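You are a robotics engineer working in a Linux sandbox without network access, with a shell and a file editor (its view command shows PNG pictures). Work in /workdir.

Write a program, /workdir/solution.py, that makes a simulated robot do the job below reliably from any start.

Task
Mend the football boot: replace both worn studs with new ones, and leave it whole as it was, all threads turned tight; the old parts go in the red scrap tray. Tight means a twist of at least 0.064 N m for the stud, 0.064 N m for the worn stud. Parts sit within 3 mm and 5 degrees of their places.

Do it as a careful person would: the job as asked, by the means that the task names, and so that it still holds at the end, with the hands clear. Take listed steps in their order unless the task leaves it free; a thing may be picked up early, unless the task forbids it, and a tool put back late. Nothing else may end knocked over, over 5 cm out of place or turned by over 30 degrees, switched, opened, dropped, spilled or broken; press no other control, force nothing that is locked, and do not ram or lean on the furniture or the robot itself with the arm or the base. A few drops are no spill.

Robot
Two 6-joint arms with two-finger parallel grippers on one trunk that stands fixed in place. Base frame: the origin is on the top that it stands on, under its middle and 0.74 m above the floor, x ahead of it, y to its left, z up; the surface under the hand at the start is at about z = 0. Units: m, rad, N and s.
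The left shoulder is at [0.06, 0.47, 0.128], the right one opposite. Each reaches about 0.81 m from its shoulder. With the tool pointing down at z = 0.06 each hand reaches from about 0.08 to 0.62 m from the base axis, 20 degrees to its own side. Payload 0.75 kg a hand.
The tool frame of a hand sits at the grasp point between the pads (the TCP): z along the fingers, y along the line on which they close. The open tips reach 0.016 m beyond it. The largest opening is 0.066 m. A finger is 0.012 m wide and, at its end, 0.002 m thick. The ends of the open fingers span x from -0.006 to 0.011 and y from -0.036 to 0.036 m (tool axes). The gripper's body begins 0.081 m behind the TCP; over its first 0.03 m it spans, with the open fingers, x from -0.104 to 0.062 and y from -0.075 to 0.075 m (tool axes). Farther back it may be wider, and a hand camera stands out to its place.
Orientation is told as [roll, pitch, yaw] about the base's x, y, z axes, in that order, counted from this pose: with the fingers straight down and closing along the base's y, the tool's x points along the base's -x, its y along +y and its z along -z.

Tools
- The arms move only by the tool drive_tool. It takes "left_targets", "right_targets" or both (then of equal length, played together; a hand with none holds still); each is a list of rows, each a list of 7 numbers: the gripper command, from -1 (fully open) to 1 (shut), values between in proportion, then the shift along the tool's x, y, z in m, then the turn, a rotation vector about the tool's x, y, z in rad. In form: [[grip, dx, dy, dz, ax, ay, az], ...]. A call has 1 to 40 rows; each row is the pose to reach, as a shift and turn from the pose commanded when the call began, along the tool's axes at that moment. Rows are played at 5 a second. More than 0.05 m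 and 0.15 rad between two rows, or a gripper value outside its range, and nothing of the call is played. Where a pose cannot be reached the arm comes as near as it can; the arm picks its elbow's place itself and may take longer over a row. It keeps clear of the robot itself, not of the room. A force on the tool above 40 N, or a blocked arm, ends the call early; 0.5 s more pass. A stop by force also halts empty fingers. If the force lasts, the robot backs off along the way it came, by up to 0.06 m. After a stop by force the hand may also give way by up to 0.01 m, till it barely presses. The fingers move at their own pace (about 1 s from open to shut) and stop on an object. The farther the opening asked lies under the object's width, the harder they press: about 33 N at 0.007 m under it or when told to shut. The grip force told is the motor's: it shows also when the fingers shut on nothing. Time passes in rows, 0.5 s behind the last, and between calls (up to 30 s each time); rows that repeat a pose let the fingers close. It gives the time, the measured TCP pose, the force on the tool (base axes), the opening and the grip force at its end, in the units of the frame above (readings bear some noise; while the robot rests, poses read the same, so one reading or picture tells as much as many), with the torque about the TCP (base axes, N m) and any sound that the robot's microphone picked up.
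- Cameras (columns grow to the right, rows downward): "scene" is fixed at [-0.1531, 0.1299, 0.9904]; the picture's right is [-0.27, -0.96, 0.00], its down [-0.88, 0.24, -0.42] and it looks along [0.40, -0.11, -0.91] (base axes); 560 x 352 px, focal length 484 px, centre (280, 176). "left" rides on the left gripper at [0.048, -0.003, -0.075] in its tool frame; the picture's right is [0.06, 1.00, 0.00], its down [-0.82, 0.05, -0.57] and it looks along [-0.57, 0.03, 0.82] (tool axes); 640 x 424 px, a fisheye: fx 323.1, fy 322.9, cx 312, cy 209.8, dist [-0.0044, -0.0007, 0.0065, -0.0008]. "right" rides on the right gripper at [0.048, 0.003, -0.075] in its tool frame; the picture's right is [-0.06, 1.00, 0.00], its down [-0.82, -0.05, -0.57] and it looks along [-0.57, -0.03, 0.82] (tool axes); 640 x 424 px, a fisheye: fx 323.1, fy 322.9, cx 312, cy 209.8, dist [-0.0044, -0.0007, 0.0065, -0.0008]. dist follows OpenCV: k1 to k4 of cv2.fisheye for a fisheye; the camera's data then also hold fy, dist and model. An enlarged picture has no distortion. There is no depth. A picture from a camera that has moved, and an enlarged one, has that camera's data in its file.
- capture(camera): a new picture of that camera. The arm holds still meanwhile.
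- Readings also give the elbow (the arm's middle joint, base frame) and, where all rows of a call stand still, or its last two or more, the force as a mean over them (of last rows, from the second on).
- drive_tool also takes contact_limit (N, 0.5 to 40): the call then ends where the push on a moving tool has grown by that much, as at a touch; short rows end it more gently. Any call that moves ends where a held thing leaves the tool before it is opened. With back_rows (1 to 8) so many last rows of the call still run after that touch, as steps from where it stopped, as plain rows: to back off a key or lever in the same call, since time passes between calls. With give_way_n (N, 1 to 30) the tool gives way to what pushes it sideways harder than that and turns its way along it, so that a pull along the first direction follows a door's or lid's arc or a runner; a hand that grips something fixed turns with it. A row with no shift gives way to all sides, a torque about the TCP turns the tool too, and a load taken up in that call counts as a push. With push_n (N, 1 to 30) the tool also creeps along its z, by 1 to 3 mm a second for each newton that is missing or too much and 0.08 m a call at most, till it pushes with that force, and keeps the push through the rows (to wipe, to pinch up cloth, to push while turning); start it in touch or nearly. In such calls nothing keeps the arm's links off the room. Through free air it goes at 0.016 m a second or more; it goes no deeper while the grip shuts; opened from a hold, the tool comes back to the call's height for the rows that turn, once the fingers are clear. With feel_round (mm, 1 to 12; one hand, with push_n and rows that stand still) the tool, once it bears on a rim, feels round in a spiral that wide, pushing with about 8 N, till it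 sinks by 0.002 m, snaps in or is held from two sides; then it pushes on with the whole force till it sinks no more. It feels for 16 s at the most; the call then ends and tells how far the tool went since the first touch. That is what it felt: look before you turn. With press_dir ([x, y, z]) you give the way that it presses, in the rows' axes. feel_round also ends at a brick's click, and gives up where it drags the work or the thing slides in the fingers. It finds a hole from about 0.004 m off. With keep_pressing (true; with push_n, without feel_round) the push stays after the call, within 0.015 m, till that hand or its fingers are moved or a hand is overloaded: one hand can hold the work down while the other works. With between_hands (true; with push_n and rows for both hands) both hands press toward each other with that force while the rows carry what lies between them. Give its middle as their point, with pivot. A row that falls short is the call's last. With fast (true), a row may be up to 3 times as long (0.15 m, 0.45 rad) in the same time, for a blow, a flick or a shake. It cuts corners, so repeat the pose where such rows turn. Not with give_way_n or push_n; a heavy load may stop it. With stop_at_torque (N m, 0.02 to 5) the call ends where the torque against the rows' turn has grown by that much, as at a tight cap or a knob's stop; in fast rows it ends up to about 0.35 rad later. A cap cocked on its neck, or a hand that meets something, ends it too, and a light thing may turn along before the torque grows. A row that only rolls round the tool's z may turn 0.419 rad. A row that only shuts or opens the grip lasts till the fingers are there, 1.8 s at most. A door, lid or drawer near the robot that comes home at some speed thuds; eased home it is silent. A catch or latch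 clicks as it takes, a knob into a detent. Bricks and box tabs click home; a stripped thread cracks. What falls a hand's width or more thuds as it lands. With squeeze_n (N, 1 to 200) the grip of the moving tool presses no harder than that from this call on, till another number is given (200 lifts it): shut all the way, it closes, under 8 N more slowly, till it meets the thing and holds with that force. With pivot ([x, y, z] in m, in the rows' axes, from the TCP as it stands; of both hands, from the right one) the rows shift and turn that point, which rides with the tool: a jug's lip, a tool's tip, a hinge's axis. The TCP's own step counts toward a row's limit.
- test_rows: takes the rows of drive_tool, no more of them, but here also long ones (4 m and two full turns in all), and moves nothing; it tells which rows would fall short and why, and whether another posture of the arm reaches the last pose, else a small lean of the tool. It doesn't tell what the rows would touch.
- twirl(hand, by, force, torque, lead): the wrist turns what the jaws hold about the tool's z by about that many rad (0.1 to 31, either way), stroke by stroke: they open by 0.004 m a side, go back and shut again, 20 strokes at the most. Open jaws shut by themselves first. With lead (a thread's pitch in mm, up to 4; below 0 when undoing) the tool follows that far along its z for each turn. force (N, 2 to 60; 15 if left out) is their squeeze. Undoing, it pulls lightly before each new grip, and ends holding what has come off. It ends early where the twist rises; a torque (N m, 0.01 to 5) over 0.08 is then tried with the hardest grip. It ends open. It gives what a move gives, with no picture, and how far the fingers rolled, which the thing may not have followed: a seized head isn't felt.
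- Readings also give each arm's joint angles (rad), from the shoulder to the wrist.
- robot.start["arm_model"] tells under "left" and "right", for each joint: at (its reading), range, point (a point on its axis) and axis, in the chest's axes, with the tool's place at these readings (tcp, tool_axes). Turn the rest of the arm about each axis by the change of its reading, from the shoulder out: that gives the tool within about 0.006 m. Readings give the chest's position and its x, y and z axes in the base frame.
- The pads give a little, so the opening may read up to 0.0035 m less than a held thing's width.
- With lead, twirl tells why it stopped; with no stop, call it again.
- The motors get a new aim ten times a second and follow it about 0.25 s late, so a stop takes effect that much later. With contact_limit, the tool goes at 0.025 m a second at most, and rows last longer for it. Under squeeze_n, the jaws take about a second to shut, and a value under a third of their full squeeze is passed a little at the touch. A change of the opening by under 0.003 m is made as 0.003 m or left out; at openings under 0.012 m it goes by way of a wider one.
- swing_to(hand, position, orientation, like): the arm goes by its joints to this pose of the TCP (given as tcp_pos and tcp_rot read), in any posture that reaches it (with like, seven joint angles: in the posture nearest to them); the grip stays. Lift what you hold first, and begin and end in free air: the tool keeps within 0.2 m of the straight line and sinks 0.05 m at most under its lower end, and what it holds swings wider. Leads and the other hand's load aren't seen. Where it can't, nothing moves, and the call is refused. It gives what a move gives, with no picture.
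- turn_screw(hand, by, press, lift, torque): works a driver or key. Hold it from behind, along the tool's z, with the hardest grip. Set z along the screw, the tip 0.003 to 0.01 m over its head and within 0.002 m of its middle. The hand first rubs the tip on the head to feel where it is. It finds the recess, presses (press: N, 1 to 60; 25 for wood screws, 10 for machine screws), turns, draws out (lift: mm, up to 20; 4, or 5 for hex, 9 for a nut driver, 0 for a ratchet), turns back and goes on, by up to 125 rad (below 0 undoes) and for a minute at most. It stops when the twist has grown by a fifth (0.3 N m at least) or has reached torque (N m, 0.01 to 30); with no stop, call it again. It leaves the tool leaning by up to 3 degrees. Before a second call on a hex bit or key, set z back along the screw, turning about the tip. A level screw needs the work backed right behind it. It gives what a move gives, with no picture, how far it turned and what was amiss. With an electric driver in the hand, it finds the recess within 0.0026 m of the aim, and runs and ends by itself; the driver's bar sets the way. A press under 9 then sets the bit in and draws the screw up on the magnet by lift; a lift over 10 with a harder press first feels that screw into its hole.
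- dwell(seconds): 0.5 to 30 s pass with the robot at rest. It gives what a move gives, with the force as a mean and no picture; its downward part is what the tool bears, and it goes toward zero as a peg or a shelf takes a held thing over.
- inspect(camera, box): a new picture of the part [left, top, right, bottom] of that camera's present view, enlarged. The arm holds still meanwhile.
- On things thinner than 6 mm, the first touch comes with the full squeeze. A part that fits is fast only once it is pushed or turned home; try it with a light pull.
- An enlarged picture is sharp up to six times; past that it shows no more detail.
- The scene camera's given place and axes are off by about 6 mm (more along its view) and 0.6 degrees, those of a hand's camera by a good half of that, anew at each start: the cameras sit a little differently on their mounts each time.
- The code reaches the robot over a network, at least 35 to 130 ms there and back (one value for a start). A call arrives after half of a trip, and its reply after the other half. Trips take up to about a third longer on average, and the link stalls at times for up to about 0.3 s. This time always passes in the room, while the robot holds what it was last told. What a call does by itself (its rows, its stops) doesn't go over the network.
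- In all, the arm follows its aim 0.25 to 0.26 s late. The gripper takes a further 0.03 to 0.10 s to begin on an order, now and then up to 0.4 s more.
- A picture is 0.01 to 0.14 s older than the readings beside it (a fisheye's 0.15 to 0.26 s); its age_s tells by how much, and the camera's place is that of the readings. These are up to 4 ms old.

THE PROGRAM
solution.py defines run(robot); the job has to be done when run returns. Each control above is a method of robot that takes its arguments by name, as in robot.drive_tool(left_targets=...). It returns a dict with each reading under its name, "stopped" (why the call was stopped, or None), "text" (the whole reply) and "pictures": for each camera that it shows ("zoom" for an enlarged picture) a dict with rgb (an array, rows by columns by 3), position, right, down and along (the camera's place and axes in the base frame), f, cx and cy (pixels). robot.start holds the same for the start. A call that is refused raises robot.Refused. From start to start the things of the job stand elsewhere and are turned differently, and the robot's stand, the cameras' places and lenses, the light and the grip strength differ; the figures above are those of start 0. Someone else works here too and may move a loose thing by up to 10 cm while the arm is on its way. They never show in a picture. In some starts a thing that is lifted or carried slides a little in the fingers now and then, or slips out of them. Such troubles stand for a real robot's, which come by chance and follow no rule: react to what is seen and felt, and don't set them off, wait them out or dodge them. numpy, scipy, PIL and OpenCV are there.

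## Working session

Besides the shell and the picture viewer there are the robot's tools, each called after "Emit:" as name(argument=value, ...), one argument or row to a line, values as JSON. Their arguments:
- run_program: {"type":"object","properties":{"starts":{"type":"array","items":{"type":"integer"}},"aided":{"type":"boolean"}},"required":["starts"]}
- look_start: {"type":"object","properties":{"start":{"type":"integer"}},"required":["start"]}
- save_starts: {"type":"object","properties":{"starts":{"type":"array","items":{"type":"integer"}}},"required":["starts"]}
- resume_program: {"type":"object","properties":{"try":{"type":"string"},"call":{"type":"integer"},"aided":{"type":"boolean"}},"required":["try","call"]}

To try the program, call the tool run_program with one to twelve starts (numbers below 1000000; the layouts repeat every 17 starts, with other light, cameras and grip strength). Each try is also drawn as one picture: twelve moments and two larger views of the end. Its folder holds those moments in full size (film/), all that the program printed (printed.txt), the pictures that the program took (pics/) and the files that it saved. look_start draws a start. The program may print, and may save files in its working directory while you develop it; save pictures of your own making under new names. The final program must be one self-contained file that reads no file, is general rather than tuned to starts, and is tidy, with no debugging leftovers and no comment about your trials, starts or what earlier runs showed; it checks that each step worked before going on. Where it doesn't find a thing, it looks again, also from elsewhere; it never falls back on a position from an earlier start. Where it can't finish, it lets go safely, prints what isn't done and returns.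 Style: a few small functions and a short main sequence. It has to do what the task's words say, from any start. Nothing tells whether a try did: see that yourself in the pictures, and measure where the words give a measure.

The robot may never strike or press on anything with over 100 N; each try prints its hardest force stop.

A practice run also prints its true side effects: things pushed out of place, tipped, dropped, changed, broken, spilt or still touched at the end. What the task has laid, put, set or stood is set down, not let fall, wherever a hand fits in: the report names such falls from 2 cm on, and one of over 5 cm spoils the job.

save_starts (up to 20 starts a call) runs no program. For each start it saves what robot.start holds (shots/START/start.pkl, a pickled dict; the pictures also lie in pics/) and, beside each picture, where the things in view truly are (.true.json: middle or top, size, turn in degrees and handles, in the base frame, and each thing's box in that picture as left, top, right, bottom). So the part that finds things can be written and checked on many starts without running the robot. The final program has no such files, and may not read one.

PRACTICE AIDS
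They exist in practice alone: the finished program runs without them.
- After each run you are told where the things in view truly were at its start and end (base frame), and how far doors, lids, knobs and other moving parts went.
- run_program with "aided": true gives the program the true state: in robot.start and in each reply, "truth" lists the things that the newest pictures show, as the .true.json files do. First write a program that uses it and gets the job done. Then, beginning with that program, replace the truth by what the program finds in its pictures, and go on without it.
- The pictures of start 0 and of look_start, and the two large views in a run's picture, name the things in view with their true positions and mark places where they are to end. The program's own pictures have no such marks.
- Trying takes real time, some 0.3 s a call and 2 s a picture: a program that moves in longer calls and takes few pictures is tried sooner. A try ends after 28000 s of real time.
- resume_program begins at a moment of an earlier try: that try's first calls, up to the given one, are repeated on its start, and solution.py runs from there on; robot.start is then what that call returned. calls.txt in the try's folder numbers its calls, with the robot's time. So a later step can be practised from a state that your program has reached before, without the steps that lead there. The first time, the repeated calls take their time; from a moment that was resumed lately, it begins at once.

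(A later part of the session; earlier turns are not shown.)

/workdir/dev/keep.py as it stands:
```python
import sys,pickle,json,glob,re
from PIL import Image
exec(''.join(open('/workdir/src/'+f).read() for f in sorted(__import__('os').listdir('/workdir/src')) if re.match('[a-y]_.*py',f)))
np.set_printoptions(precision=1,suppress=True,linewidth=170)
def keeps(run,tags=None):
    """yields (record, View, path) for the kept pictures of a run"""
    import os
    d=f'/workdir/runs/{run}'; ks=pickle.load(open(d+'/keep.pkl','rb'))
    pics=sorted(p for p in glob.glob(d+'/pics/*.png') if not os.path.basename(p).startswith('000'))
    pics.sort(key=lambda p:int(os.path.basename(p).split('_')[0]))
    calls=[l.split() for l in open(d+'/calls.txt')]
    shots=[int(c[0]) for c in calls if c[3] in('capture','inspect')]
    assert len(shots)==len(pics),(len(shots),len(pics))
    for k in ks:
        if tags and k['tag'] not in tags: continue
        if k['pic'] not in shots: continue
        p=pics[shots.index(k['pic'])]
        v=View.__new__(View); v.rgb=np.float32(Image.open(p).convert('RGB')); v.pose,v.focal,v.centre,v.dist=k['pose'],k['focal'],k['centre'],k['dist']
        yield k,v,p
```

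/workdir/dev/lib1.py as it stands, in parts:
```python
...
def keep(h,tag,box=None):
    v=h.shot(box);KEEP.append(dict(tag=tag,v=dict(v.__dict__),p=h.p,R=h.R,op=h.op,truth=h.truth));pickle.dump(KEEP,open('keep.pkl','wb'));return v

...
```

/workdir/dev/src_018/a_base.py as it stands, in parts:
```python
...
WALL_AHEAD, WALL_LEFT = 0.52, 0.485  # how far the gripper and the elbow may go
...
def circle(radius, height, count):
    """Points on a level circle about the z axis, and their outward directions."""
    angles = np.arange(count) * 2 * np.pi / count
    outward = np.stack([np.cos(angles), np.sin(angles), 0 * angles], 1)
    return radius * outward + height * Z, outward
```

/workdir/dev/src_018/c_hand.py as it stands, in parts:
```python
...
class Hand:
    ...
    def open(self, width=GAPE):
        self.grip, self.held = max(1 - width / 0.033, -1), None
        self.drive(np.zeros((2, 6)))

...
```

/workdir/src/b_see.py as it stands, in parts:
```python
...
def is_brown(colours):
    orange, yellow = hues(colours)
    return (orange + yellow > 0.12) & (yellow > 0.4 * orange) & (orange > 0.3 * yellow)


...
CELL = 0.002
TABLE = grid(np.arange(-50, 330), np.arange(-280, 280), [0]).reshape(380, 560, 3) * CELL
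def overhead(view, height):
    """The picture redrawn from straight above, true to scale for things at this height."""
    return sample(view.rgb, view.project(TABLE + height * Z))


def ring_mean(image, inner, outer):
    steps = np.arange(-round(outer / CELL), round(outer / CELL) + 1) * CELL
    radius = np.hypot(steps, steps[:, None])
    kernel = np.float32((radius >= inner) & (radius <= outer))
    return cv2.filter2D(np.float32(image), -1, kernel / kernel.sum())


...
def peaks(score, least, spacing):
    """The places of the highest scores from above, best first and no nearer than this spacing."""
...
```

```bash
cd /workdir && cut -c1-200 runs/018_start1/log.txt | head -175; cat runs/018_start1/printed.txt | tail -5
```

```text
[6 #6] left mount [-3.4  1.5 10.7]
[12 #12] right mount [-2.4 -1.9  2.2]
[12 #13]    find_boot [230.  52.   0.] ax[0. 0.] yaw-78.0
[17 #16]    find_boot [242.  46.   0.] ax[0. 0.] yaw-76.5
[17 #16]    level r n290 b6 d[-1.   0.5] slant[0.5 1. ] rise-1.1 -> [241.9  48.6] -77.9 | tool in it [ 40.5 -21.  283.7] ax[-6.3  4.2] yaw90.1
[17 #16]    sockets nwwnnn
[17 #16] == begin loosen
[20 #19]    find_boot [238.  48.   0.] ax[0. 0.] yaw-78.0
[20 #19]    level r n297 b6 d[0. 0.] slant[0.5 0.9] rise-1.1 -> [242.2  48.8] -77.9 | tool in it [ 44.8 -10.8 281.6] ax[-6.4  4.4] yaw90.0
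[20 #19]    sockets nwwnnn
[26 #24]    level r n181 b5 d[-0.3  0.1] slant[0.6 1.3] rise-1.0 -> [242.   48.7] -77.3 | tool in it [100.7 -21.4 214.6] ax[-0.3 -0.4] yaw59.2
[28 #26]    seated h0.3 spin60.0 q0.80 raw [-0.   0.1  0. ] ax[-0.2  0. ] yaw0.0 [('w', ([241., -55., 152.]), -77.0, 0)]
[30 #29]    level r n170 b5 d[-0.1 -0. ] slant[0.6 1.3] rise-1.0 -> [241.6  48.5] -77.2 | tool in it [101.4 -20.  190.8] ax[-0.1 -0.1] yaw59.4
[32 #31]    seated h0.5 spin60.0 q0.87 raw [0.  0.1 0. ] ax[-0.2  0.1] yaw-0.0 [('w', ([241., -55., 152.]), -77.0, 0)]
[33 #32]    settle 1 its err [ 0.2 -0.  -1.3] [-0.2 -0.1  0.4] F[1.6, 2.9, 1.8] slack73.6
[34 #34]    level r n171 b5 d[-0. -0.] slant[0.6 1.3] rise-1.1 -> [241.5  48.5] -77.2 | tool in it [100.9 -21.2 188.2] ax[-0.2 -0. ] yaw59.7
[38 #37]    settle 3 its err [0.3 0.4 0.8] [-0.2  0.2 -0.1] F[1.1, 2.1, 0.5] slack81.0
[38 #39]    level r n131 b4 d[0. 0.] slant[0.6 1.3] rise-1.2 -> [241.3  48.9] -77.1 | tool in it [101.7 -21.4 170.9] ax[-0.2  0.3] yaw60.2
[48 #46]    stroke 7 calls f25 op12.0/12.0 twist -0.01/0.02 F[-0.3, -1.5, 0.8]/[-2.6, -3.8, 0.4] end err [-0.3 -0.4  1.2] 
[61 #56]    stroke 10 calls f25 op12.0/12.0 twist -0.02/-0.01 F[2.1, 4.2, -0.4]/[0.6, 2.5, -1.3] end err [ 0.4  0.7 -2. ] 
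[72 #65]    stroke 9 calls f25 op12.0/12.0 twist 0.01/0.01 F[1.5, 3.3, 1.5]/[0.0, 3.1, 0.4] end err [-0.7  2.  -0.9] 
[73 #67]    level r n117 b4 d[ 0. -0.] slant[0.6 1.3] rise-1.1 -> [241.2  48.2] -77.2 | tool in it [102.5 -20.3 170.4] ax[ 0.1 -0.3] yaw60.5
[74 #69]    seated h1.0 spin59.9 q0.83 raw [0.  0.2 0. ] ax[-0.  0.] yaw-0.0 [('w', ([241., -56., 153.]), -77.0, 0)]
[87 #79]    stroke 10 calls f12 op12.4/12.4 twist 0.01/-0.01 F[-0.1, 0.3, 0.7]/[-0.3, -0.6, -0.1] end err [-0.1 -0.8 -1.5] 
[100 #89]    stroke 10 calls f12 op12.4/12.4 twist 0.02/-0.03 F[-2.0, -3.4, 1.8]/[-1.2, -2.2, 6.1] end err [-1.  -1.3 -2. ] 
[114 #99]    stroke 10 calls f12 op12.4/12.4 twist -0.01/0.03 F[-2.5, -4.7, -0.6]/[-1.8, -3.7, 6.4] end err [-0.5 -2.4 -1.5] 
[115 #101]    level r n147 b5 d[-0.  -0.1] slant[0.5 1.3] rise-1.0 -> [241.4  48.3] -77.2 | tool in it [ 98.8 -20.2 171.6] ax[-0.3  0.4] yaw60.3
[116 #103]    seated h1.9 spin58.4 q0.89 raw [-0.   0.2  0.1] ax[-0.1  0.1] yaw-0.0 [('w', ([241., -56., 154.]), -79.0, 0)]
[130 #113]    stroke 10 calls f12 op12.4/12.4 twist 0.03/0.05 F[0.1, -0.8, -0.3]/[-1.0, -0.9, 0.4] end err [-0.5 -0.6 -1.7] 
[138 #118]    stroke 5 calls f12 op12.4/12.4 twist -0.00/0.01 F[1.5, 1.1, -0.6]/[0.6, 1.5, -1.7] end err [-0.4  0.1 -0.7] 
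[144 #122]    stroke 4 calls f12 op12.4/12.4 twist -0.00/-0.01 F[1.0, 2.5, 0.9]/[0.6, 3.2, 0.6] end err [-0.  -0.4 -1.1] 
[146 #124]    level r n142 b5 d[0. 0.] slant[0.6 1.3] rise-0.9 -> [241.2  47.8] -77.3 | tool in it [100.3 -20.5 172.3] ax[-0.3  0.1] yaw58.7
[147 #126]    seated h2.8 spin58.2 q0.88 raw [-0.   0.1  0.1] ax[-0.1  0.1] yaw-0.0 [('w', ([241., -56., 155.]), -79.0, 0)]
[160 #136]    stroke 10 calls f12 op12.4/12.4 twist 0.01/-0.01 F[-0.9, -2.1, 0.5]/[-0.7, -3.1, -0.6] end err [ 0.1 -0.4 -1.8] 
[169 #142]    stroke 6 calls f12 op12.4/12.4 twist 0.02/-0.03 F[1.1, 1.2, 4.6]/[2.0, 1.0, 6.8] end err [ 0.2 -0.3  0.7] 
[182 #152]    stroke 10 calls f12 op12.4/12.4 twist 0.01/-0.00 F[-1.0, -1.6, 0.6]/[-1.1, -1.0, 2.5] end err [-0.4 -0.7  2.3] 
[183 #154]    level r n122 b4 d[-0.  0.] slant[0.6 1.3] rise-1.1 -> [241.3  47.9] -77.3 | tool in it [100.4 -20.5 169.3] ax[-0.1  0.1] yaw58.4
[184 #156]    seated h3.6 spin57.8 q0.91 raw [ 0.1  0.1 -0.2] ax[-0.1  0.1] yaw0.0 [('w', ([241., -56., 156.]), -80.0, 0)]
[197 #166]    stroke 10 calls f12 op12.4/12.4 twist 0.02/0.01 F[1.2, 4.0, 0.3]/[0.4, 3.5, 1.4] end err [0.1 0.2 2.3] 
[210 #176]    stroke 10 calls f12 op12.4/12.4 twist 0.04/0.04 F[1.5, 4.1, 0.4]/[1.1, 4.4, -0.2] end err [-0.4  1.2  0.5] 
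[221 #183]    stroke 7 calls f12 op12.4/12.4 twist 0.02/-0.01 F[-1.6, -3.3, -0.5]/[-1.6, -4.2, -0.1] end err [ 0.4 -1.  -1.6] 
[222 #185]    level r n150 b5 d[ 0. -0.] slant[0.6 1.3] rise-1.1 -> [241.2  48. ] -77.3 | tool in it [100.1 -21.1 174.4] ax[-0.1  0.3] yaw58.3
[223 #187]    seated h4.4 spin56.9 q0.88 raw [ 0.1  0.1 -0.1] ax[-0.1  0.1] yaw-0.0 [('w', ([241., -56., 156.]), -80.0, 0)]
[236 #197]    stroke 10 calls f12 op12.4/12.4 twist 0.01/-0.01 F[0.3, 0.5, -0.2]/[0.2, 0.5, 0.0] end err [ 0.3  0.5 -2.4] 
[249 #207]    stroke 10 calls f12 op12.4/12.4 twist 0.02/0.02 F[0.4, -0.1, -0.8]/[-0.6, -0.7, 0.2] end err [ 0.6 -0.2  0.1] 
[256 #211]    stroke 4 calls f12 op12.4/12.4 twist 0.01/0.03 F[-0.6, -0.5, -0.4]/[-0.6, -0.2, 0.2] end err [ 0.1 -0.6  0. ] 
[257 #213]    level r n126 b4 d[-0.  0.] slant[0.6 1.3] rise-0.8 -> [241.   47.6] -77.4 | tool in it [101.1 -21.  174.1] ax[0.4 0.1] yaw57.1
[258 #215]    seated h5.8 spin56.3 q0.87 raw [ 0.5  0.2 -0.9] ax[-0.   0.1] yaw0.0 [('w', ([241., -56., 157.]), -81.0, 0)]
[265 #219]    stroke 4 calls f12 op12.4/12.4 twist 0.02/-0.03 F[-0.1, -1.4, 0.1]/[-0.1, -0.3, 0.3] end err [ 0.1 -0.3 -0. ] 
[272 #223]    stroke 4 calls f12 op12.4/12.4 twist -0.07/0.00 F[-0.3, -1.2, 0.2]/[-0.3, -0.7, 0.0] end err [ 0.1 -0.8 -1. ] 
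[281 #229]    stroke 6 calls f12 op12.4/12.4 twist 0.00/-0.00 F[-0.2, 0.6, -0.3]/[0.8, 2.1, 3.2] end err [ 0.  -0.2  1.1] 
[282 #231]    level r n125 b4 d[0. 0.] slant[0.6 1.3] rise-1.1 -> [241.3  47.6] -77.4 | tool in it [100.7 -21.2 172.1] ax[-0.   0.2] yaw56.7
[283 #233]    seated h5.6 spin55.9 q0.86 raw [ 0.3  0.4 -0.5] ax[-0.1  0. ] yaw-0.0 [('w', ([241., -56., 157.]), -81.0, 0)]
[285 #234] == done loosen [('f', ([239.,  47.,  74.]), -77.0, 0), ('w', ([241., -56., 157.]), -81.0, 0), ('w', ([263.,  68., 152.]), -77.0, 0), ('s', ([ 159., -222.,   15.]), -124.0, 0), ('r', ([151.,
[289 #237]    find_tray [145. 272.   0.] ax[0. 0.] yaw90.0
[294 #240]    find_boot [230.  42.   0.] ax[0. 0.] yaw-75.0
[294 #240]    level l n315 b6 d[1.1 1.2] slant[ 1.2 -1.1] rise-0.2 -> [235.2  45.5] -75.6 | tool in it [ 24.5   3.1 286.9] ax[0.9 2.9] yaw88.0
[294 #240]    sockets nwwnnn
[294 #240] == begin unseat
[301 #245]    level l n87 b2 d[1.2 0. ] slant[ 1.2 -2.3] rise-2.6 -> [231.7  45.2] -75.0 | tool in it [ 98.7 -19.1 212. ] ax[19.8  0.7] yaw-0.9
[303 #247]    seated h4.9 spin-3.9 q0.91 raw [-0.1  0.5  0.1] ax[-1.  -0.3] yaw0.0 [('w', ([241., -56., 157.]), -81.0, 0)]
[305 #250]    level l n81 b2 d[ 1.1 -1.2] slant[ 0.  -3.4] rise-3.1 -> [233.3  44.4] -75.3 | tool in it [ 97.7 -21.8 198.5] ax[21.  -0.4] yaw-3.7
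[307 #252]    seated h4.8 spin-3.6 q0.92 raw [-0.1  0.3  0.1] ax[-2.3 -1.1] yaw0.0 [('w', ([241., -56., 157.]), -81.0, 0)]
[309 #254]    settle 2 its err [-0.3  0.8 -0.7] [0.2 0.2 0.1] F[-1.2, 3.6, -1.6] slack42.2
[310 #256]    level l n81 b2 d[-0.  0.] slant[ 0.  -3.4] rise-3.1 -> [233.1  44.8] -75.3 | tool in it [100.4 -20.7 193. ] ax[19.8 -1.2] yaw-3.7
[316 #262]    settle 6 its err [ 0.9 -0.3  0.8] [-0.4  0.   0. ] F[0.6, -2.3, 0.3] slack49.3
[317 #264]    level l n81 b2 d[-0.  0.] slant[ 0.  -3.4] rise-3.0 -> [232.8  45.2] -75.3 | tool in it [ 98.9 -21.5 177.1] ax[19.3 -1.1] yaw-3.6
[321 #268]    settle 4 its err [ 0.1 -0.4  0.4] [-0.   0.   0.4] F[1.0, -1.5, -0.8] slack50.7
[323 #269]    shut 12.2 [0.3, -1.7, 0.0]
[324 #270] == done unseat [('f', ([239.,  47.,  74.]), -77.0, 0), ('w', ([242., -57., 189.]), -81.0, 1), ('w', ([263.,  68., 152.]), -77.0, 0), ('s', ([ 159., -222.,   15.]), -124.0, 0), ('r', ([151.,
[324 #270] == begin discard
[331 #275]    find_tray [152.  261.4   0. ] ax[0. 0.] yaw94.1
[337 #277]    settle 1 its err [ 0.   0.5 -1. ] [ 0.4  0.2 -0. ] F[-0.3, 0.2, 1.5] slack53.9
[339 #278]    !! drive_tool stopped in row 4 (left hand): the force on the tool changed by as much as was asked; the commanded pose now lies on the row's line, as far along as the tool got []
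[340 #279]    !! drive_tool stopped in row 3 (left hand): the force on the tool changed by as much as was asked; the commanded pose now lies on the row's line, as far along as the tool got []
[343 #280]    !! drive_tool stopped in row 11 (left hand): the force on the tool changed by as much as was asked; the commanded pose now lies on the row's line, as far along as the tool got []
[344 #281]    released at [151.1 241.3  22.9] ax[19.9 13.6] yaw-145.9 [-0.3, 0.0, -0.8]
[345 #282]    set down [151.1 242.   28.2] ax[20.1 13.6] yaw-145.9
[345 #282] == done discard [('f', ([239.,  47.,  74.]), -77.0, 0), ('w', ([167., 247.,  13.]), -154.0, 34), ('w', ([263.,  68., 152.]), -77.0, 0), ('r', ([151., 268.,  13.]), -89.0, 0), ('s', ([ 159.,
[352 #285]    find_tray [151.8 261.5   0. ] ax[0. 0.] yaw93.6
[352 #285]    in tray [([169., 241.])]
[362 #292]    find_boot [238.  48.   0.] ax[0. 0.] yaw-78.0
[362 #292]    level r n293 b6 d[ 0.3 -0.2] slant[0.4 1. ] rise-1.2 -> [242.1  47.6] -78.1 | tool in it [ 47.3 -16.7 284.8] ax[-5.6  4.9] yaw92.9
[362 #292]    sockets n.wnnn
[362 #292] == begin fetch
[368 #295]    find_block [ 150.2 -215.2    0. ] ax[0. 0.] yaw56.3
[373 #299]    find_block [ 161.7 -220.8    0. ] ax[0. 0.] yaw56.7
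[373 #299]    spares [([ 174.6, -200. ]), ([ 148., -241.])]
[378 #301]    settle 1 its err [ 0.2  0.3 -2.6] [-0.3 -0.  -0.2] F[-0.1, 1.3, 0.5] slack105.6
[379 #303]    level r n113 q0.75 d[-0.2 -0. ] slant[0.4 1.2] rise-1.4 -> [ 147.1 -242.1] 56.9 | tool in it [ 0.9 -0.2 67.7] ax[0.1 0.4] yaw-0.0
[385 #305]    settle 1 its err [-0.5 -0.9 -1.7] [-0.3 -0.1  0.2] F[-1.1, 0.2, 0.0] slack96.8
[386 #307]    level r n137 q0.91 d[-0.  -0.2] slant[0.2 1.3] rise-1.4 -> [ 146.7 -242. ] 57.1 | tool in it [ 1.1 -0.3 44. ] ax[0.  0.1] yaw-0.3
[393 #313]    settle 5 its err [ 0.4  0.9 -0. ] [ 0.4 -0.1  0. ] F[-0.8, -2.0, -1.1] slack85.5
[394 #315]    level r n135 q0.89 d[ 0.  -0.1] slant[0.2 1.2] rise-1.3 -> [ 146.5 -241.9] 57.2 | tool in it [-0.7 -0.3 24.8] ax[-0.4 -0.2] yaw-0.0
[402 #323]    settle 7 its err [-0.2  0.2  0. ] [ 0.2 -0.2  0.2] F[-0.5, -2.2, 0.1] slack82.9
[403 #324]    shut 12.0 [-1.4, -2.1, -0.3]
[405 #325] == done fetch [('f', ([239.,  47.,  74.]), -77.0, 0), ('w', ([167., 247.,  13.]), -154.0, 34), ('w', ([263.,  68., 152.]), -77.0, 0), ('s', ([ 159., -222.,   15.]), -124.0, 0), ('r', ([151.
[405 #325] == begin insert
[410 #329]    find_boot [238.  46.   0.] ax[0. 0.] yaw-78.0
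[410 #329]    level r n303 b6 d[0.2 0.2] slant[0.4 1.1] rise-1.0 -> [241.6  47.4] -78.2 | tool in it [ 43.6 -12.7 296.7] ax[-7.5  4.8] yaw90.8
[410 #329]    sockets n.wnnn
[412 #331]    held [-0.3 -0.3 20.5] ax[0.1 0.1] yaw-0.4 op12.0 q0.87 in boot [ 41.2 -10.5 276.6] ax[ 7.4 -4.9] yaw91.2 [('s', ([238.,   3., 282.]), -167.0, 9)]
[417 #335]    level r n113 b3 d[-1.1  0.1] slant[0.5 2.1] rise-0.6 -> [240.6  47.4] -77.6 | tool in it [101.1 -21.2 208.9] ax[-0.1 -1.2] yaw149.0
[418 #337]    held [ 0.3  0.1 20.5] ax[0.2 0. ] yaw-0.4 op12.0 q0.89 in boot [101.5 -21.9 188.5] ax[0.3 1.1] yaw149.5 [('s', ([240., -57., 194.]), -108.0, 0)]
[421 #339]    settle 2 its err [0.5 0.3 1.1] [-0.2 -0.4  0.3] F[2.1, 3.9, 0.9] slack75.5
[422 #341]    level r n91 b3 d[ 0. -0.] slant[0.5 2.1] rise-1.0 -> [240.8  47.5] -77.6 | tool in it [101.  -21.6 186.1] ax[-0.1 -0.4] yaw149.2
[429 #348]    settle 7 its err [-0.6  0.5  0.5] [-0.  -0.1  0. ] F[-0.7, -2.0, -0.6] slack79.0
[430 #350]    level r n82 b3 d[ 0. -0.] slant[0.4 2.1] rise-0.8 -> [240.5  47.7] -77.5 | tool in it [101.6 -20.1 179. ] ax[ 0.2 -0.1] yaw149.5
[431 #352]    held [ 0.1  0.4 20.3] ax[0.3 0. ] yaw-0.3 op12.0 q0.87 in boot [101.4 -20.5 158.7] ax[ 0.1 -0. ] yaw149.8 [('s', ([241., -57., 164.]), -108.0, 1)]
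[443 #364]    settle 12 its err [ 0.4 -0.5  0.6] [ 0.2 -0.  -0.2] F[0.6, 1.6, -1.2] slack79.9
[448 #369]    lower 5 its err [ 0.1 -0.5 -1.2] F[0.9, 3.9, 6.2]
[449 #371]    level r n79 b3 d[ 0. -0.] slant[0.4 2. ] rise-0.9 -> [240.4  47.7] -77.5 | tool in it [100.5 -20.5 173.9] ax[-0.3  0.5] yaw149.9
[450 #373]    held [ 0.9  0.2 20.7] ax[-0.6 -0.8] yaw-0.1 op12.0 q0.92 in boot [101.1 -21.  153.2] ax[0.2 0.5] yaw150.0 [('s', ([241., -56., 159.]), -108.0, 0)]
[452 #374]    released at [242.2 -54.9 173.9] ax[0.4 0.4] yaw72.4 [-0.2, -0.6, -1.0]
[454 #375] == done insert [('f', ([239.,  47.,  74.]), -77.0, 0), ('w', ([167., 247.,  13.]), -154.0, 34), ('w', ([263.,  68., 152.]), -77.0, 0), ('s', ([ 159., -222.,   15.]), -124.0, 0), ('r', ([151
[458 #379]    find_boot [236.  48.   0.] ax[0. 0.] yaw-78.0
[458 #379]    level r n310 b6 d[1.1 0.1] slant[0.5 1. ] rise-1.1 -> [241.9  47.9] -78.2 | tool in it [ 47.2 -10.6 292.8] ax[-6.9  5.5] yaw91.1
[458 #379]    sockets nnwnnn
[458 #379] == begin tighten
[461 #382]    find_boot [238.  48.   0.] ax[0. 0.] yaw-78.0
[461 #382]    level r n303 b6 d[0.1 0.1] slant[0.6 0.9] rise-1.1 -> [241.9  48.1] -78.2 | tool in it [ 45.  -12.3 289.2] ax[-7.   4.9] yaw90.6
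[461 #382]    sockets nnwnnn
[468 #387]    level r n228 b6 d[-0.6 -0.1] slant[0.4 1.5] rise-1.2 -> [241.   47.4] -77.6 | tool in it [100.9 -21.  213.2] ax[-0.2 -0.7] yaw179.5
[470 #389]    seated h5.3 spin149.8 q0.85 raw [ 0.1  0.1 -0.3] ax[-0.1 -0.1] yaw-0.0 [('s', ([241., -56., 159.]), -108.0, 0)]
[473 #392]    level r n127 b3 d[-0.2 -0.2] slant[0.2 1.7] rise-1.0 -> [240.7  47.2] -77.5 | tool in it [101.2 -19.4 197. ] ax[ 0.4 -0.1] yaw-150.5
[474 #394]    seated h5.0 spin-150.1 q0.77 raw [ 0.  -0.1 -0. ] ax[-0.2 -0.3] yaw0.0 [('s', ([241., -56., 159.]), -108.0, 0)]
[476 #395]    settle 1 its err [-0.5  0.1  1.3] [0.2 0.1 0.2] F[1.5, 3.8, 1.2] slack74.6
[477 #397]    level r n125 b3 d[0. 0.] slant[0.2 1.7] rise-1.1 -> [240.6  47.4] -77.5 | tool in it [101.5 -20.7 190.2] ax[0.2 0.1] yaw-150.4
[479 #399]    settle 2 its err [ 0.9 -0.2 -0.7] [-0.1  0.1 -0.3] F[0.9, 3.1, 0.1] slack81.7
[480 #401]    level r n114 b3 d[ 0. -0.] slant[0.2 1.7] rise-0.9 -> [240.4  47.3] -77.4 | tool in it [100.6 -21.9 177.4] ax[-0.   0.1] yaw-149.9
[490 #408]    stroke 7 calls f12 op12.4/12.4 twist 0.02/-0.01 F[0.9, 2.2, 2.0]/[0.9, 4.1, -0.2] end err [-0.8  1.1 -0.1] 
[501 #417]    stroke 9 calls f12 op12.4/12.4 twist 0.01/-0.04 F[-1.1, -2.1, 1.7]/[-1.4, -1.1, -0.4] end err [-0.7 -0.7 -0. ] 
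[514 #427]    stroke 10 calls f12 op12.4/12.4 twist 0.01/-0.02 F[3.1, 5.3, 0.2]/[2.0, 5.6, 0.8] end err [1.  0.3 0.6] 
[516 #429]    level r n117 b3 d[0. 0.] slant[0.2 1.7] rise-0.9 -> [240.4  47.4] -77.4 | tool in it [101.1 -22.1 172.7] ax[0.3 0.1] yaw-150.7
[517 #431]    seated h4.3 spin-149.1 q0.83 raw [-0.  -0.1  0.1] ax[-0.2 -0.2] yaw-0.0 [('s', ([241., -56., 158.]), -107.0, 0)]
[526 #437]    stroke 6 calls f12 op12.4/12.4 twist 0.00/-0.01 F[1.8, 4.0, -0.2]/[0.2, 2.5, -0.1] end err [-0.   0.1 -1.2] 
[538 #447]    stroke 10 calls f12 op12.4/12.4 twist -0.02/-0.03 F[1.9, 1.4, 0.9]/[1.1, 1.8, 1.7] end err [0.8 0.4 0.2] 
[545 #451]    stroke 4 calls f12 op12.4/12.4 twist -0.00/0.01 F[0.8, 1.2, 2.0]/[1.1, 0.6, -0.4] end err [0.5 0.1 0.6] 
[546 #453]    level r n110 b2 d[0. 0.] slant[0.2 1.6] rise-1.2 -> [240.   47.2] -77.3 | tool in it [100.9 -21.2 171.4] ax[-0.1 -0.1] yaw-149.1
[548 #455]    seated h3.5 spin-148.7 q0.90 raw [ 0. -0. -0.] ax[-0.2 -0.2] yaw0.0 [('s', ([240., -56., 157.]), -106.0, 0)]
[555 #459]    stroke 4 calls f12 op12.4/12.4 twist -0.00/-0.03 F[0.4, 0.4, 3.0]/[0.2, 1.9, 0.2] end err [ 0.  -0.4  0.8] 
[562 #463]    stroke 4 calls f12 op12.4/12.4 twist -0.03/-0.03 F[0.6, 1.7, -0.7]/[1.2, 1.8, 0.7] end err [ 0.  -0.1  0.7] 
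[569 #467]    stroke 4 calls f12 op12.4/12.4 twist -0.02/-0.03 F[0.6, 1.8, -0.1]/[0.0, 1.8, -0.1] end err [0.7 0.7 0.3] 
[570 #469]    level r n88 b2 d[0. 0.] slant[0.3 1.6] rise-1.3 -> [240.3  47. ] -77.4 | tool in it [101.3 -21.9 171.1] ax[ 0.1 -0.1] yaw-148.9
[571 #471]    seated h2.7 spin-148.7 q0.91 raw [ 0.  -0.  -0.1] ax[-0.2 -0.2] yaw0.0 [('s', ([240., -56., 156.]), -106.0, 0)]
[578 #475]    stroke 4 calls f12 op12.4/12.4 twist 0.02/-0.03 F[1.0, 0.8, -0.6]/[0.9, 1.9, -0.9] end err [ 0.4 -0.5  0.2] 
[585 #479]    stroke 4 calls f12 op12.4/12.4 twist 0.04/-0.02 F[0.2, 0.9, -0.1]/[0.9, 2.3, 2.1] end err [ 0.2 -0.5  0.2] 
[592 #483]    stroke 4 calls f12 op12.4/12.4 twist -0.01/-0.03 F[0.4, 0.9, 0.8]/[1.3, 1.8, 2.1] end err [ 0.7 -0.   0.1] 
[593 #485]    level r n88 b2 d[0. 0.] slant[0.3 1.6] rise-1.0 -> [240.1  46.9] -77.4 | tool in it [100.8 -21.4 170.9] ax[ 0.1 -0.1] yaw-148.9
[594 #487]    seated h1.8 spin-148.1 q0.90 raw [-0.1 -0.1  0.1] ax[-0.2 -0.1] yaw-0.0 [('s', ([240., -57., 156.]), -106.0, 0)]
[601 #491]    stroke 4 calls f12 op12.4/12.4 twist -0.02/-0.04 F[0.4, 0.6, 0.9]/[0.7, 2.6, -0.3] end err [ 0.  -0.4 -0.9] 
[610 #497]    stroke 6 calls f12 op12.4/12.4 twist -0.03/-0.04 F[1.2, 2.5, 1.7]/[2.4, 1.8, 1.7] end err [0.  0.1 1.5] 
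[623 #507]    stroke 10 calls f12 op12.4/12.4 twist 0.01/0.00 F[-0.2, 0.7, 3.0]/[0.5, -1.5, -0.1] end err [-0.1 -0.8 -1.7] 
[624 #509]    level r n101 b2 d[0. 0.] slant[0.3 1.5] rise-1.2 -> [240.1  46.7] -77.5 | tool in it [100.  -20.7 171.3] ax[-0.1  0.3] yaw-148.5
[625 #511]    seated h1.1 spin-147.1 q0.90 raw [-0.  0.  0.] ax[-0.3 -0.1] yaw0.0 [('s', ([240., -57., 155.]), -105.0, 0)]
[634 #517]    stroke 6 calls f12 op12.4/12.4 twist -0.03/0.02 F[0.2, 3.0, 1.7]/[1.1, 1.9, -0.3] end err [0.4 0.3 0.6] 
[641 #521]    stroke 4 calls f12 op12.4/12.4 twist -0.03/-0.02 F[1.3, 2.6, 0.1]/[0.4, 2.9, -0.1] end err [1.1 0.2 0.6] 
[646 #524]    !! drive_tool stopped in row 6 (right hand): the torque grew by the amount asked; the commanded pose is now the measured one []
[648 #526]    stroke 5 calls f12 op12.4/12.4 twist 0.00/0.09 F[0.9, 0.6, 0.4]/[-0.5, 0.3, 0.3] end err [ 0.3 -0.5  0.4] STOP
[649 #528]    level r n93 b2 d[ 0. -0.] slant[0.3 1.5] rise-1.1 -> [239.7  46.6] -77.5 | tool in it [100.6 -20.6 168.8] ax[-0.1  0.1] yaw-146.9
[651 #530]    seated h0.4 spin-166.6 q0.84 raw [ 0. -0. -0.] ax[-0.2 -0.2] yaw-0.0 [('s', ([240., -57., 154.]), -64.0, 0)]
[656 #535]    !! drive_tool stopped in row 3 (right hand): the torque grew by the amount asked; the commanded pose is now the measured one []
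[659 #537]    stroke 7 calls f25 op12.0/12.0 twist 0.06/0.06 F[-1.2, -2.0, -0.4]/[0.2, 0.2, -0.3] end err [-0.7 -0.4 -1.2] STOP
[660 #539]    level r n151 b4 d[0. 0.] slant[0.3 1.5] rise-1.2 -> [240.1  46.6] -77.6 | tool in it [100.6 -20.4 170. ] ax[-0.2  0.1] yaw-166.9
[661 #541]    seated h0.3 spin-166.9 q0.90 raw [ 0.1  0.  -0.1] ax[-0.2 -0. ] yaw-0.0 [('s', ([240., -57., 154.]), -65.0, 0)]
[663 #542] == done tighten [('f', ([239.,  46.,  74.]), -78.0, 0), ('w', ([167., 247.,  13.]), -154.0, 34), ('w', ([263.,  67., 152.]), -78.0, 0), ('s', ([ 159., -222.,   15.]), -124.0, 0), ('r', ([15
[663 #542] == begin loosen
[672 #547]    find_boot [236.  40.   0.] ax[0. 0.] yaw-75.0
[672 #547]    level l n325 b6 d[-2.2  1.1] slant[ 1.1 -1.2] rise-0.5 -> [234.7  44.8] -76.0 | tool in it [ 21.8   4.3 289.8] ax[ 1.5 -0.1] yaw88.1
[672 #547]    sockets nnwnnn
[681 #552]    level l n163 b4 d[0.1 0.7] slant[ 1.8 -1.2] rise-1.5 -> [235.4  43. ] -75.2 | tool in it [-16.8  27.8 212.3] ax[-0.8  0.3] yaw-60.8
[682 #554]    seated h0.2 spin-60.0 q0.80 raw [ 0.  -0.1 -0. ] ax[-0.6  0. ] yaw0.0 [('w', ([263.,  67., 152.]), -78.0, 0)]
[684 #557]    level l n140 b4 d[0.3 0.2] slant[ 1.9 -1.5] rise-1.3 -> [235.6  43.3] -75.1 | tool in it [-14.4  29.7 191.3] ax[0.2 0.3] yaw-60.5
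[686 #559]    seated h0.2 spin-59.9 q0.86 raw [-0.1 -0.1  0.3] ax[-0.4 -0.1] yaw-0.0 [('w', ([263.,  67., 152.]), -78.0, 0)]
[688 #561]    settle 2 its err [ 0.6 -0.5  0.8] [-0.1  0.2  0.1] F[0.2, -0.4, -1.5] slack79.4
real 1991 s
[1008 #807] ?? TROUBLE ("the new stud doesn't show clearly",) [('f', ([239.,  46.,  74.]), -78.0, 0), ('w', ([
```

```bash
cd /workdir && cat dev/x2.py; echo ----; cat dev/tf.py; echo ---; cat dev/tile.py; ls runs/017_start0 runs/017_start0/pics | head -60; grep -h "stray\|dropped" runs/017_start0/log.txt | head
```

```text
def _run(robot):
    job = Job(robot); h = job.right
    job.calibrate(h); job.boot = job.search(find_boot, 'boot')
    seed = int(abs(job.boot[0, 3] * 1e5 + job.boot[1, 3] * 1e6 + h.mount[0] * 1e9)); rng = np.random.default_rng(seed)
    for k, (spot, hs) in enumerate((((0.27, -0.37), (0.04, 0.08, 0.12)), ((0.39, -0.33), (0.16, 0.2, 0.12)))):
        job.attempt(job.fetch, 1)
        z = rng.choice(hs)
        h.go(pose([spot[0] - 0.05, spot[1], z + 0.02], np.pi * Y))
        step = 0.03 * X @ h.read[:3, :3]
        h.grip, h.held = 0.2, None
        h.take(robot.drive_tool(right_targets=[[1 if i < 2 else 0.2, *map(float, step * i), 0, 0, 0] for i in (1, 2, 3)]))
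        h.open(0.066); h.go(pose([*spot, 0.24], np.pi * Y))
        def near():
            robot.capture(camera='scene'); t1 = [t for t in DBG['truth'] if t['name'] == 'stud' and 'centre' in t and t['centre'][2] < 0.03]
            h.view(); t1 += [t for t in DBG['truth'] if t['name'] == 'stud' and 'centre' in t and t['centre'][2] < 0.03]
            return min(t1, key=lambda t: norm(np.array(t['centre'][:2]) - spot), default=None)
        a = near(); robot.dwell(seconds=8); b = near()
        print('drop', z, *[t and (_mm(t['centre']), t['tilt']) for t in (a, b)])
        if b and b['centre'][2] > 0:
            p = np.array(b['centre']); v = h.overlook(p, 0, 0.13); _keep('stray', v, truth=b); _keep('strayz', h.view(p, 0.06), truth=b)
            v = h.overlook(p, 0, 0.05); _keep('strayz', h.view(p, 0.05), truth=b)
            v = h.overlook(p, 1.2, 0.05); _keep('strayz', h.view(p, 0.05), truth=b)
    h.park(); v = View(robot.capture(camera='scene')['pictures']['scene']); _keep('scene', v, truth=DBG['truth'])
----
exec(open('/workdir/dev/keep.py').read())
import time
def rests(place):
    return np.array([pose(place, yaw*Z) @ pose(turn=lean*Y) @ pose(-0.0065*Z, spin*Z) for lean,yaws in ((0,1),(0.6,24),(1.83,36)) for yaw in np.arange(yaws)*2*np.pi/yaws for spin in np.arange(3)*FACE/3])
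def draw(im,v,T,top,col):
    for q in v.project(placed(T,stud_outline(origin(inv(T)@v.pose),top)[0])): cv2.circle(im,tuple(int(round(x)) for x in q),2,col,-1)
def one(a):
    r,k,v=a; t=k['truth']; im=np.uint8(v.rgb[...,::-1]).copy(); t0=time.time()
    G,S=fit_fallen(v,rests(np.array(t['centre'])),NEW,0.009); t1=time.time()
    res=[]
    for g in G[:6]:
        f,_,m=refine(v,g,lambda fr:stud_outline(origin(inv(fr)@v.pose),NEW),contrast(v,1.3),(12,7,4,3,3),2)
        res.append((m.mean(),f))
    b=int(np.argmax([x[0] for x in res])); f=res[b][1]
    draw(im,v,G[0],NEW,(0,0,255)); draw(im,v,f,NEW,(0,255,0))
    txt=f"{r} true {t['tilt']} scores {S[:6]} tilts {np.degrees(np.arccos(G[:6,2,2]))} shares {np.array([x[0] for x in res])*100} -> {b} tilt {np.degrees(np.arccos(f[2,2])):.0f} err {(origin(f@pose(0.0065*Z))-t['centre'])*1e3} {t1-t0:.1f}s"
    return txt,cv2.resize(im,(320,320),interpolation=cv2.INTER_AREA)
A=[(r.split('/')[-1],k,v) for r in sorted(glob.glob('/workdir/runs/017_*')) for k,v,p in keeps(r.split('/')[-1],['strayz'])]
from multiprocessing import Pool
cv2.setNumThreads(1)
out=Pool(4).map(one,A); print(*[o[0] for o in out],sep='\n'); ims=[o[1] for o in out]; ims+=[ims[0]*0]*(-len(ims)%7)
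cv2.imwrite('/workdir/dev/t.png',np.vstack([np.hstack(ims[i:i+7]) for i in range(0,len(ims),7)]))
---
import cv2,numpy as np,sys
out,cols,h=sys.argv[1],int(sys.argv[2]),int(sys.argv[3])
ims=[cv2.imread(f) for f in sys.argv[4:]]
ims=[cv2.resize(i,(int(i.shape[1]*h/i.shape[0]),h),interpolation=cv2.INTER_AREA) for i in ims]
for i,f in zip(ims,sys.argv[4:]): cv2.putText(i,f.split('/')[-1][:-4],(3,14),0,0.5,(0,255,255),1)
rows=[np.hstack(ims[k:k+cols]) for k in range(0,len(ims),cols)]
w=max(r.shape[1] for r in rows)
cv2.imwrite(out,np.vstack([np.pad(r,((0,0),(0,w-r.shape[1]),(0,0))) for r in rows]))
runs/017_start0:
calls.txt
film
film.png
keep.pkl
log.txt
pics
printed.txt
solution.py

runs/017_start0/pics:
000_left.json
000_left.png
000_right.json
000_right.png
000_scene.json
000_scene.png
003_zoom.json
003_zoom.png
005_zoom.json
005_zoom.png
009_scene.json
009_scene.png
010_scene.json
010_scene.png
016_right.json
016_right.png
019_zoom.json
019_zoom.png
025_zoom.json
025_zoom.png
031_zoom.json
031_zoom.png
052_scene.json
052_scene.png
054_right.json
054_right.png
057_scene.json
057_scene.png
059_right.json
059_right.png
061_scene.json
061_scene.png
067_right.json
067_right.png
070_zoom.json
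070_zoom.png
076_zoom.json
076_zoom.png
082_zoom.json
082_zoom.png
110_scene.json
110_scene.png
112_right.json
112_right.png
115_scene.json
115_scene.png
117_right.json
117_right.png
121_right.json
```

```bash
cd /workdir && cat > dev/tsy.py <<'EOF'
exec(open('/workdir/dev/keep.py').read())
ims=[]
for r in sorted(glob.glob('/workdir/runs/017_*')):
    for k,v,p in keeps(r.split('/')[-1],['stray','scene']):
        T=[k['truth']] if k['tag']=='stray' else [t for t in k['truth'] if t['name']=='stud' and 'centre' in t and 0<t['centre'][2]<0.03]
        if not T: continue
        im=np.uint8(overhead(v,0.008))[...,::-1].copy()
        for t in T:
            c=np.array(t['centre'])/CELL+[50,280,0]; cv2.circle(im,(int(c[1]),int(c[0])),16,(0,255,0),1)
        ims.append(im); print(r[-10:],k['tag'],[(np.round(np.array(t['centre'])*1e3),t['tilt']) for t in T])
ims=ims[:12]; ims+=[ims[0]*0]*(-len(ims)%3)
cv2.imwrite('/workdir/dev/t.png',np.vstack([np.hstack(ims[i:i+3]) for i in range(0,len(ims),3)]))
EOF
python3 dev/tsy.py
```

```text
017_start0 stray [(array([ 353., -323.,   12.]), 0)]
017_start0 scene [(array([ 353., -323.,   12.]), 0)]
17_start11 stray [(array([ 226., -371.,    8.]), 105)]
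17_start16 stray [(array([ 182., -359.,    8.]), 105)]
017_start2 stray [(array([ 236., -398.,    8.]), 105)]
017_start2 scene [(array([ 236., -398.,    8.]), 105)]
017_start4 stray [(array([ 371., -326.,   12.]), 0)]
017_start4 scene [(array([ 371., -326.,   12.]), 0)]
017_start5 stray [(array([ 225., -367.,    8.]), 105)]
017_start5 stray [(array([ 411., -313.,    8.]), 105)]
017_start5 scene [(array([ 225., -367.,    8.]), 105), (array([ 411., -313.,    8.]), 105)]
017_start6 stray [(array([ 354., -331.,   12.]), 0)]
017_start6 scene [(array([ 354., -331.,   12.]), 0)]
017_start7 stray [(array([ 257., -313.,    8.]), 105)]
017_start7 scene [(array([ 257., -313.,    8.]), 105)]
```

View /workdir/dev/t.png

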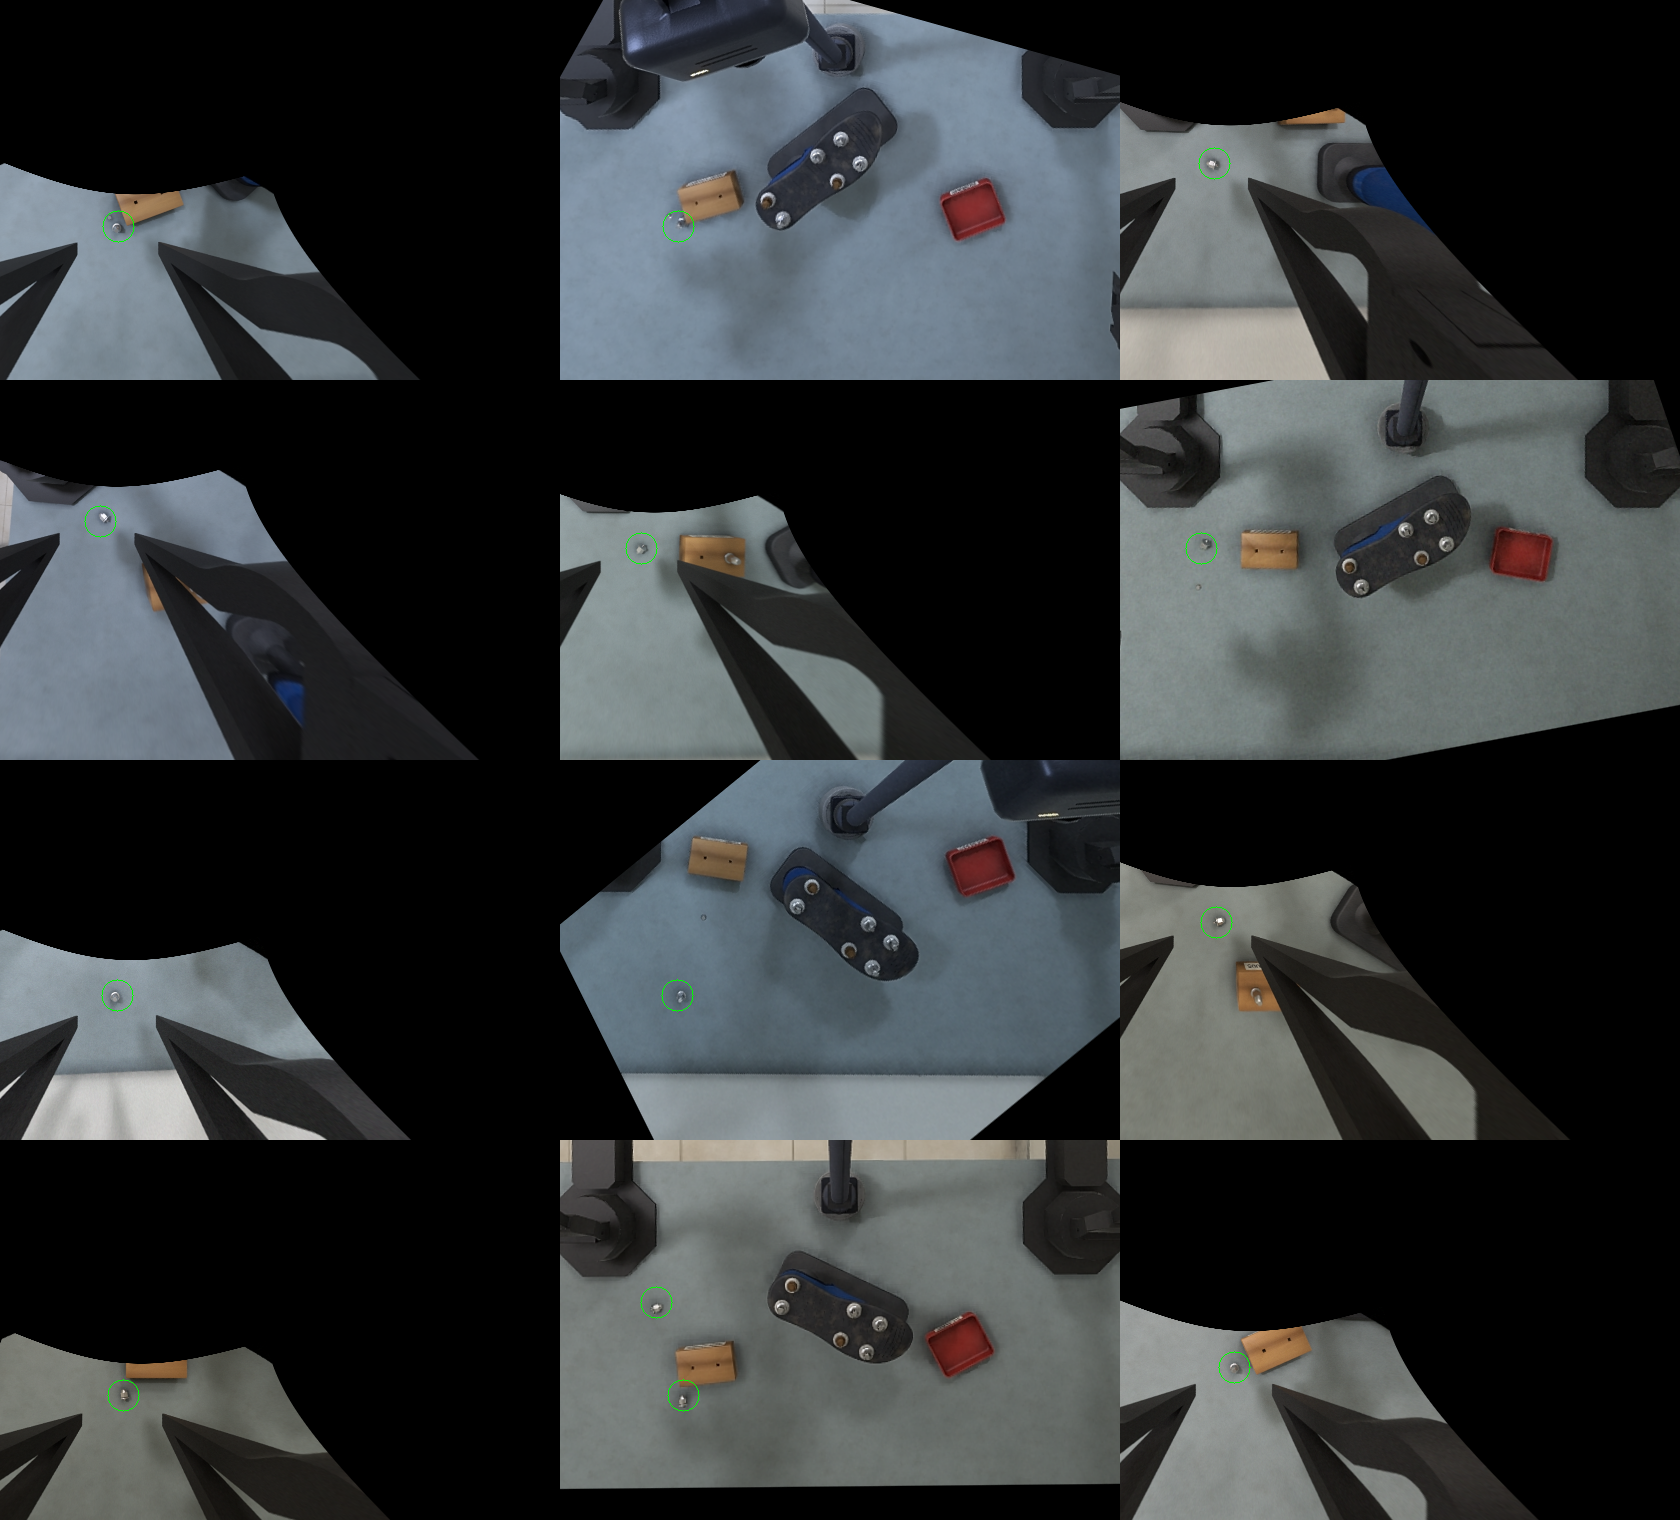

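```bash
cd /workdir && cat > dev/tsy.py <<'EOF'
exec(open('/workdir/dev/keep.py').read())
def specks(view):
    image = overhead(view, 0.008)
    ground = np.float32(cv2.medianBlur(np.uint8(image), 15))
    detail = np.minimum(np.abs(image - ground).max(2) / (ground.max(2) + 20), 0.25)
    shade = ground.min(2)
    bare = (shade > 0.5 * np.percentile(shade[shade > 0], 75)) & ~is_brown(ground)
    bare &= (TABLE[..., 0] > 0.03) & (TABLE[..., 0] < WALL_AHEAD)
    return (ring_mean(detail, 0, 0.009) - 1.5 * ring_mean(detail, 0.015, 0.021)) * (ring_mean(bare, 0, 0.016) > 0.8)
for r in sorted(glob.glob('/workdir/runs/017_*'))+sorted(glob.glob('/workdir/runs/018_*'))[:4]:
    for k,v,p in keeps(r.split('/')[-1],['stray','scene','find_block','find_tray','sockets'] if '018' in r else ['stray','scene']):
        T=[k['truth']] if k['tag']=='stray' else [t for t in k.get('truth',[]) if t['name']=='stud' and 'centre' in t and 0<t['centre'][2]<0.03]
        s=specks(v); P=peaks(s,0.025,0.03); out=[]
        for q in P:
            c=np.round(q/CELL+[50,280,0]).astype(int); d=min([norm(q[:2]-t['centre'][:2]) for t in T],default=1)
            out.append(f"{s[c[0]-1:c[0]+2,c[1]-1:c[1]+2].max():.3f}"+('*%.0f'%(d*1e3) if d<0.025 else '@%d,%d'%tuple(q[:2]*1e3)))
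        if T or out: print(r[-11:],k['tag'],p[-9:-4],len(T),out)
EOF
python3 dev/tsy.py
```

```text
/017_start0 stray right 1 ['0.107@387,-409', '0.098*4', '0.080@387,-243', '0.074@326,-218', '0.069@347,-276', '0.066@298,-332', '0.064@338,-247', '0.049@308,-194', '0.033@332,-344', '0.032@334,-3']
/017_start0 scene scene 1 ['0.150*13', '0.129@249,-217', '0.096@300,-199', '0.091@452,545', '0.072@280,-318', '0.063@347,-96', '0.057@244,44', '0.057@341,-264', '0.056@56,-290', '0.056@331,-344', '0.053@254,-264', '0.053@351,-128', '0.052@57,-350', '0.047@283,-150', '0.047@331,-226', '0.040@261,-294', '0.039@160,-510', '0.036@98,360', '0.034@380,233', '0.032@339,330', '0.029@296,200', '0.029@159,-416', '0.028@278,231', '0.027@158,512']
/017_start1 scene scene 0 ['0.105@376,-544', '0.096@264,-546', '0.087@407,-544', '0.070@359,-290', '0.068@465,-541', '0.064@305,-546', '0.063@165,-303', '0.055@110,-557', '0.053@322,-63', '0.044@499,-540', '0.038@94,-226', '0.037@226,-547', '0.036@92,-254', '0.034@286,152', '0.029@182,-547', '0.028@154,-507', '0.026@129,-173']Traceback (most recent call last):
  File "/workdir/dev/tsy.py", line 16, in <module>
    out.append(f"{s[c[0]-1:c[0]+2,c[1]-1:c[1]+2].max():.3f}"+('*%.0f'%(d*1e3) if d<0.025 else '@%d,%d'%tuple(q[:2]*1e3)))
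                  ~~~~~~~~~~~~~~~~~~~~~~~~~~~~~~~~~~^^
    return umr_maximum(a, axis, None, out, keepdims, initial, where)
ValueError: zero-size array to reduction operation maximum which has no identity
```

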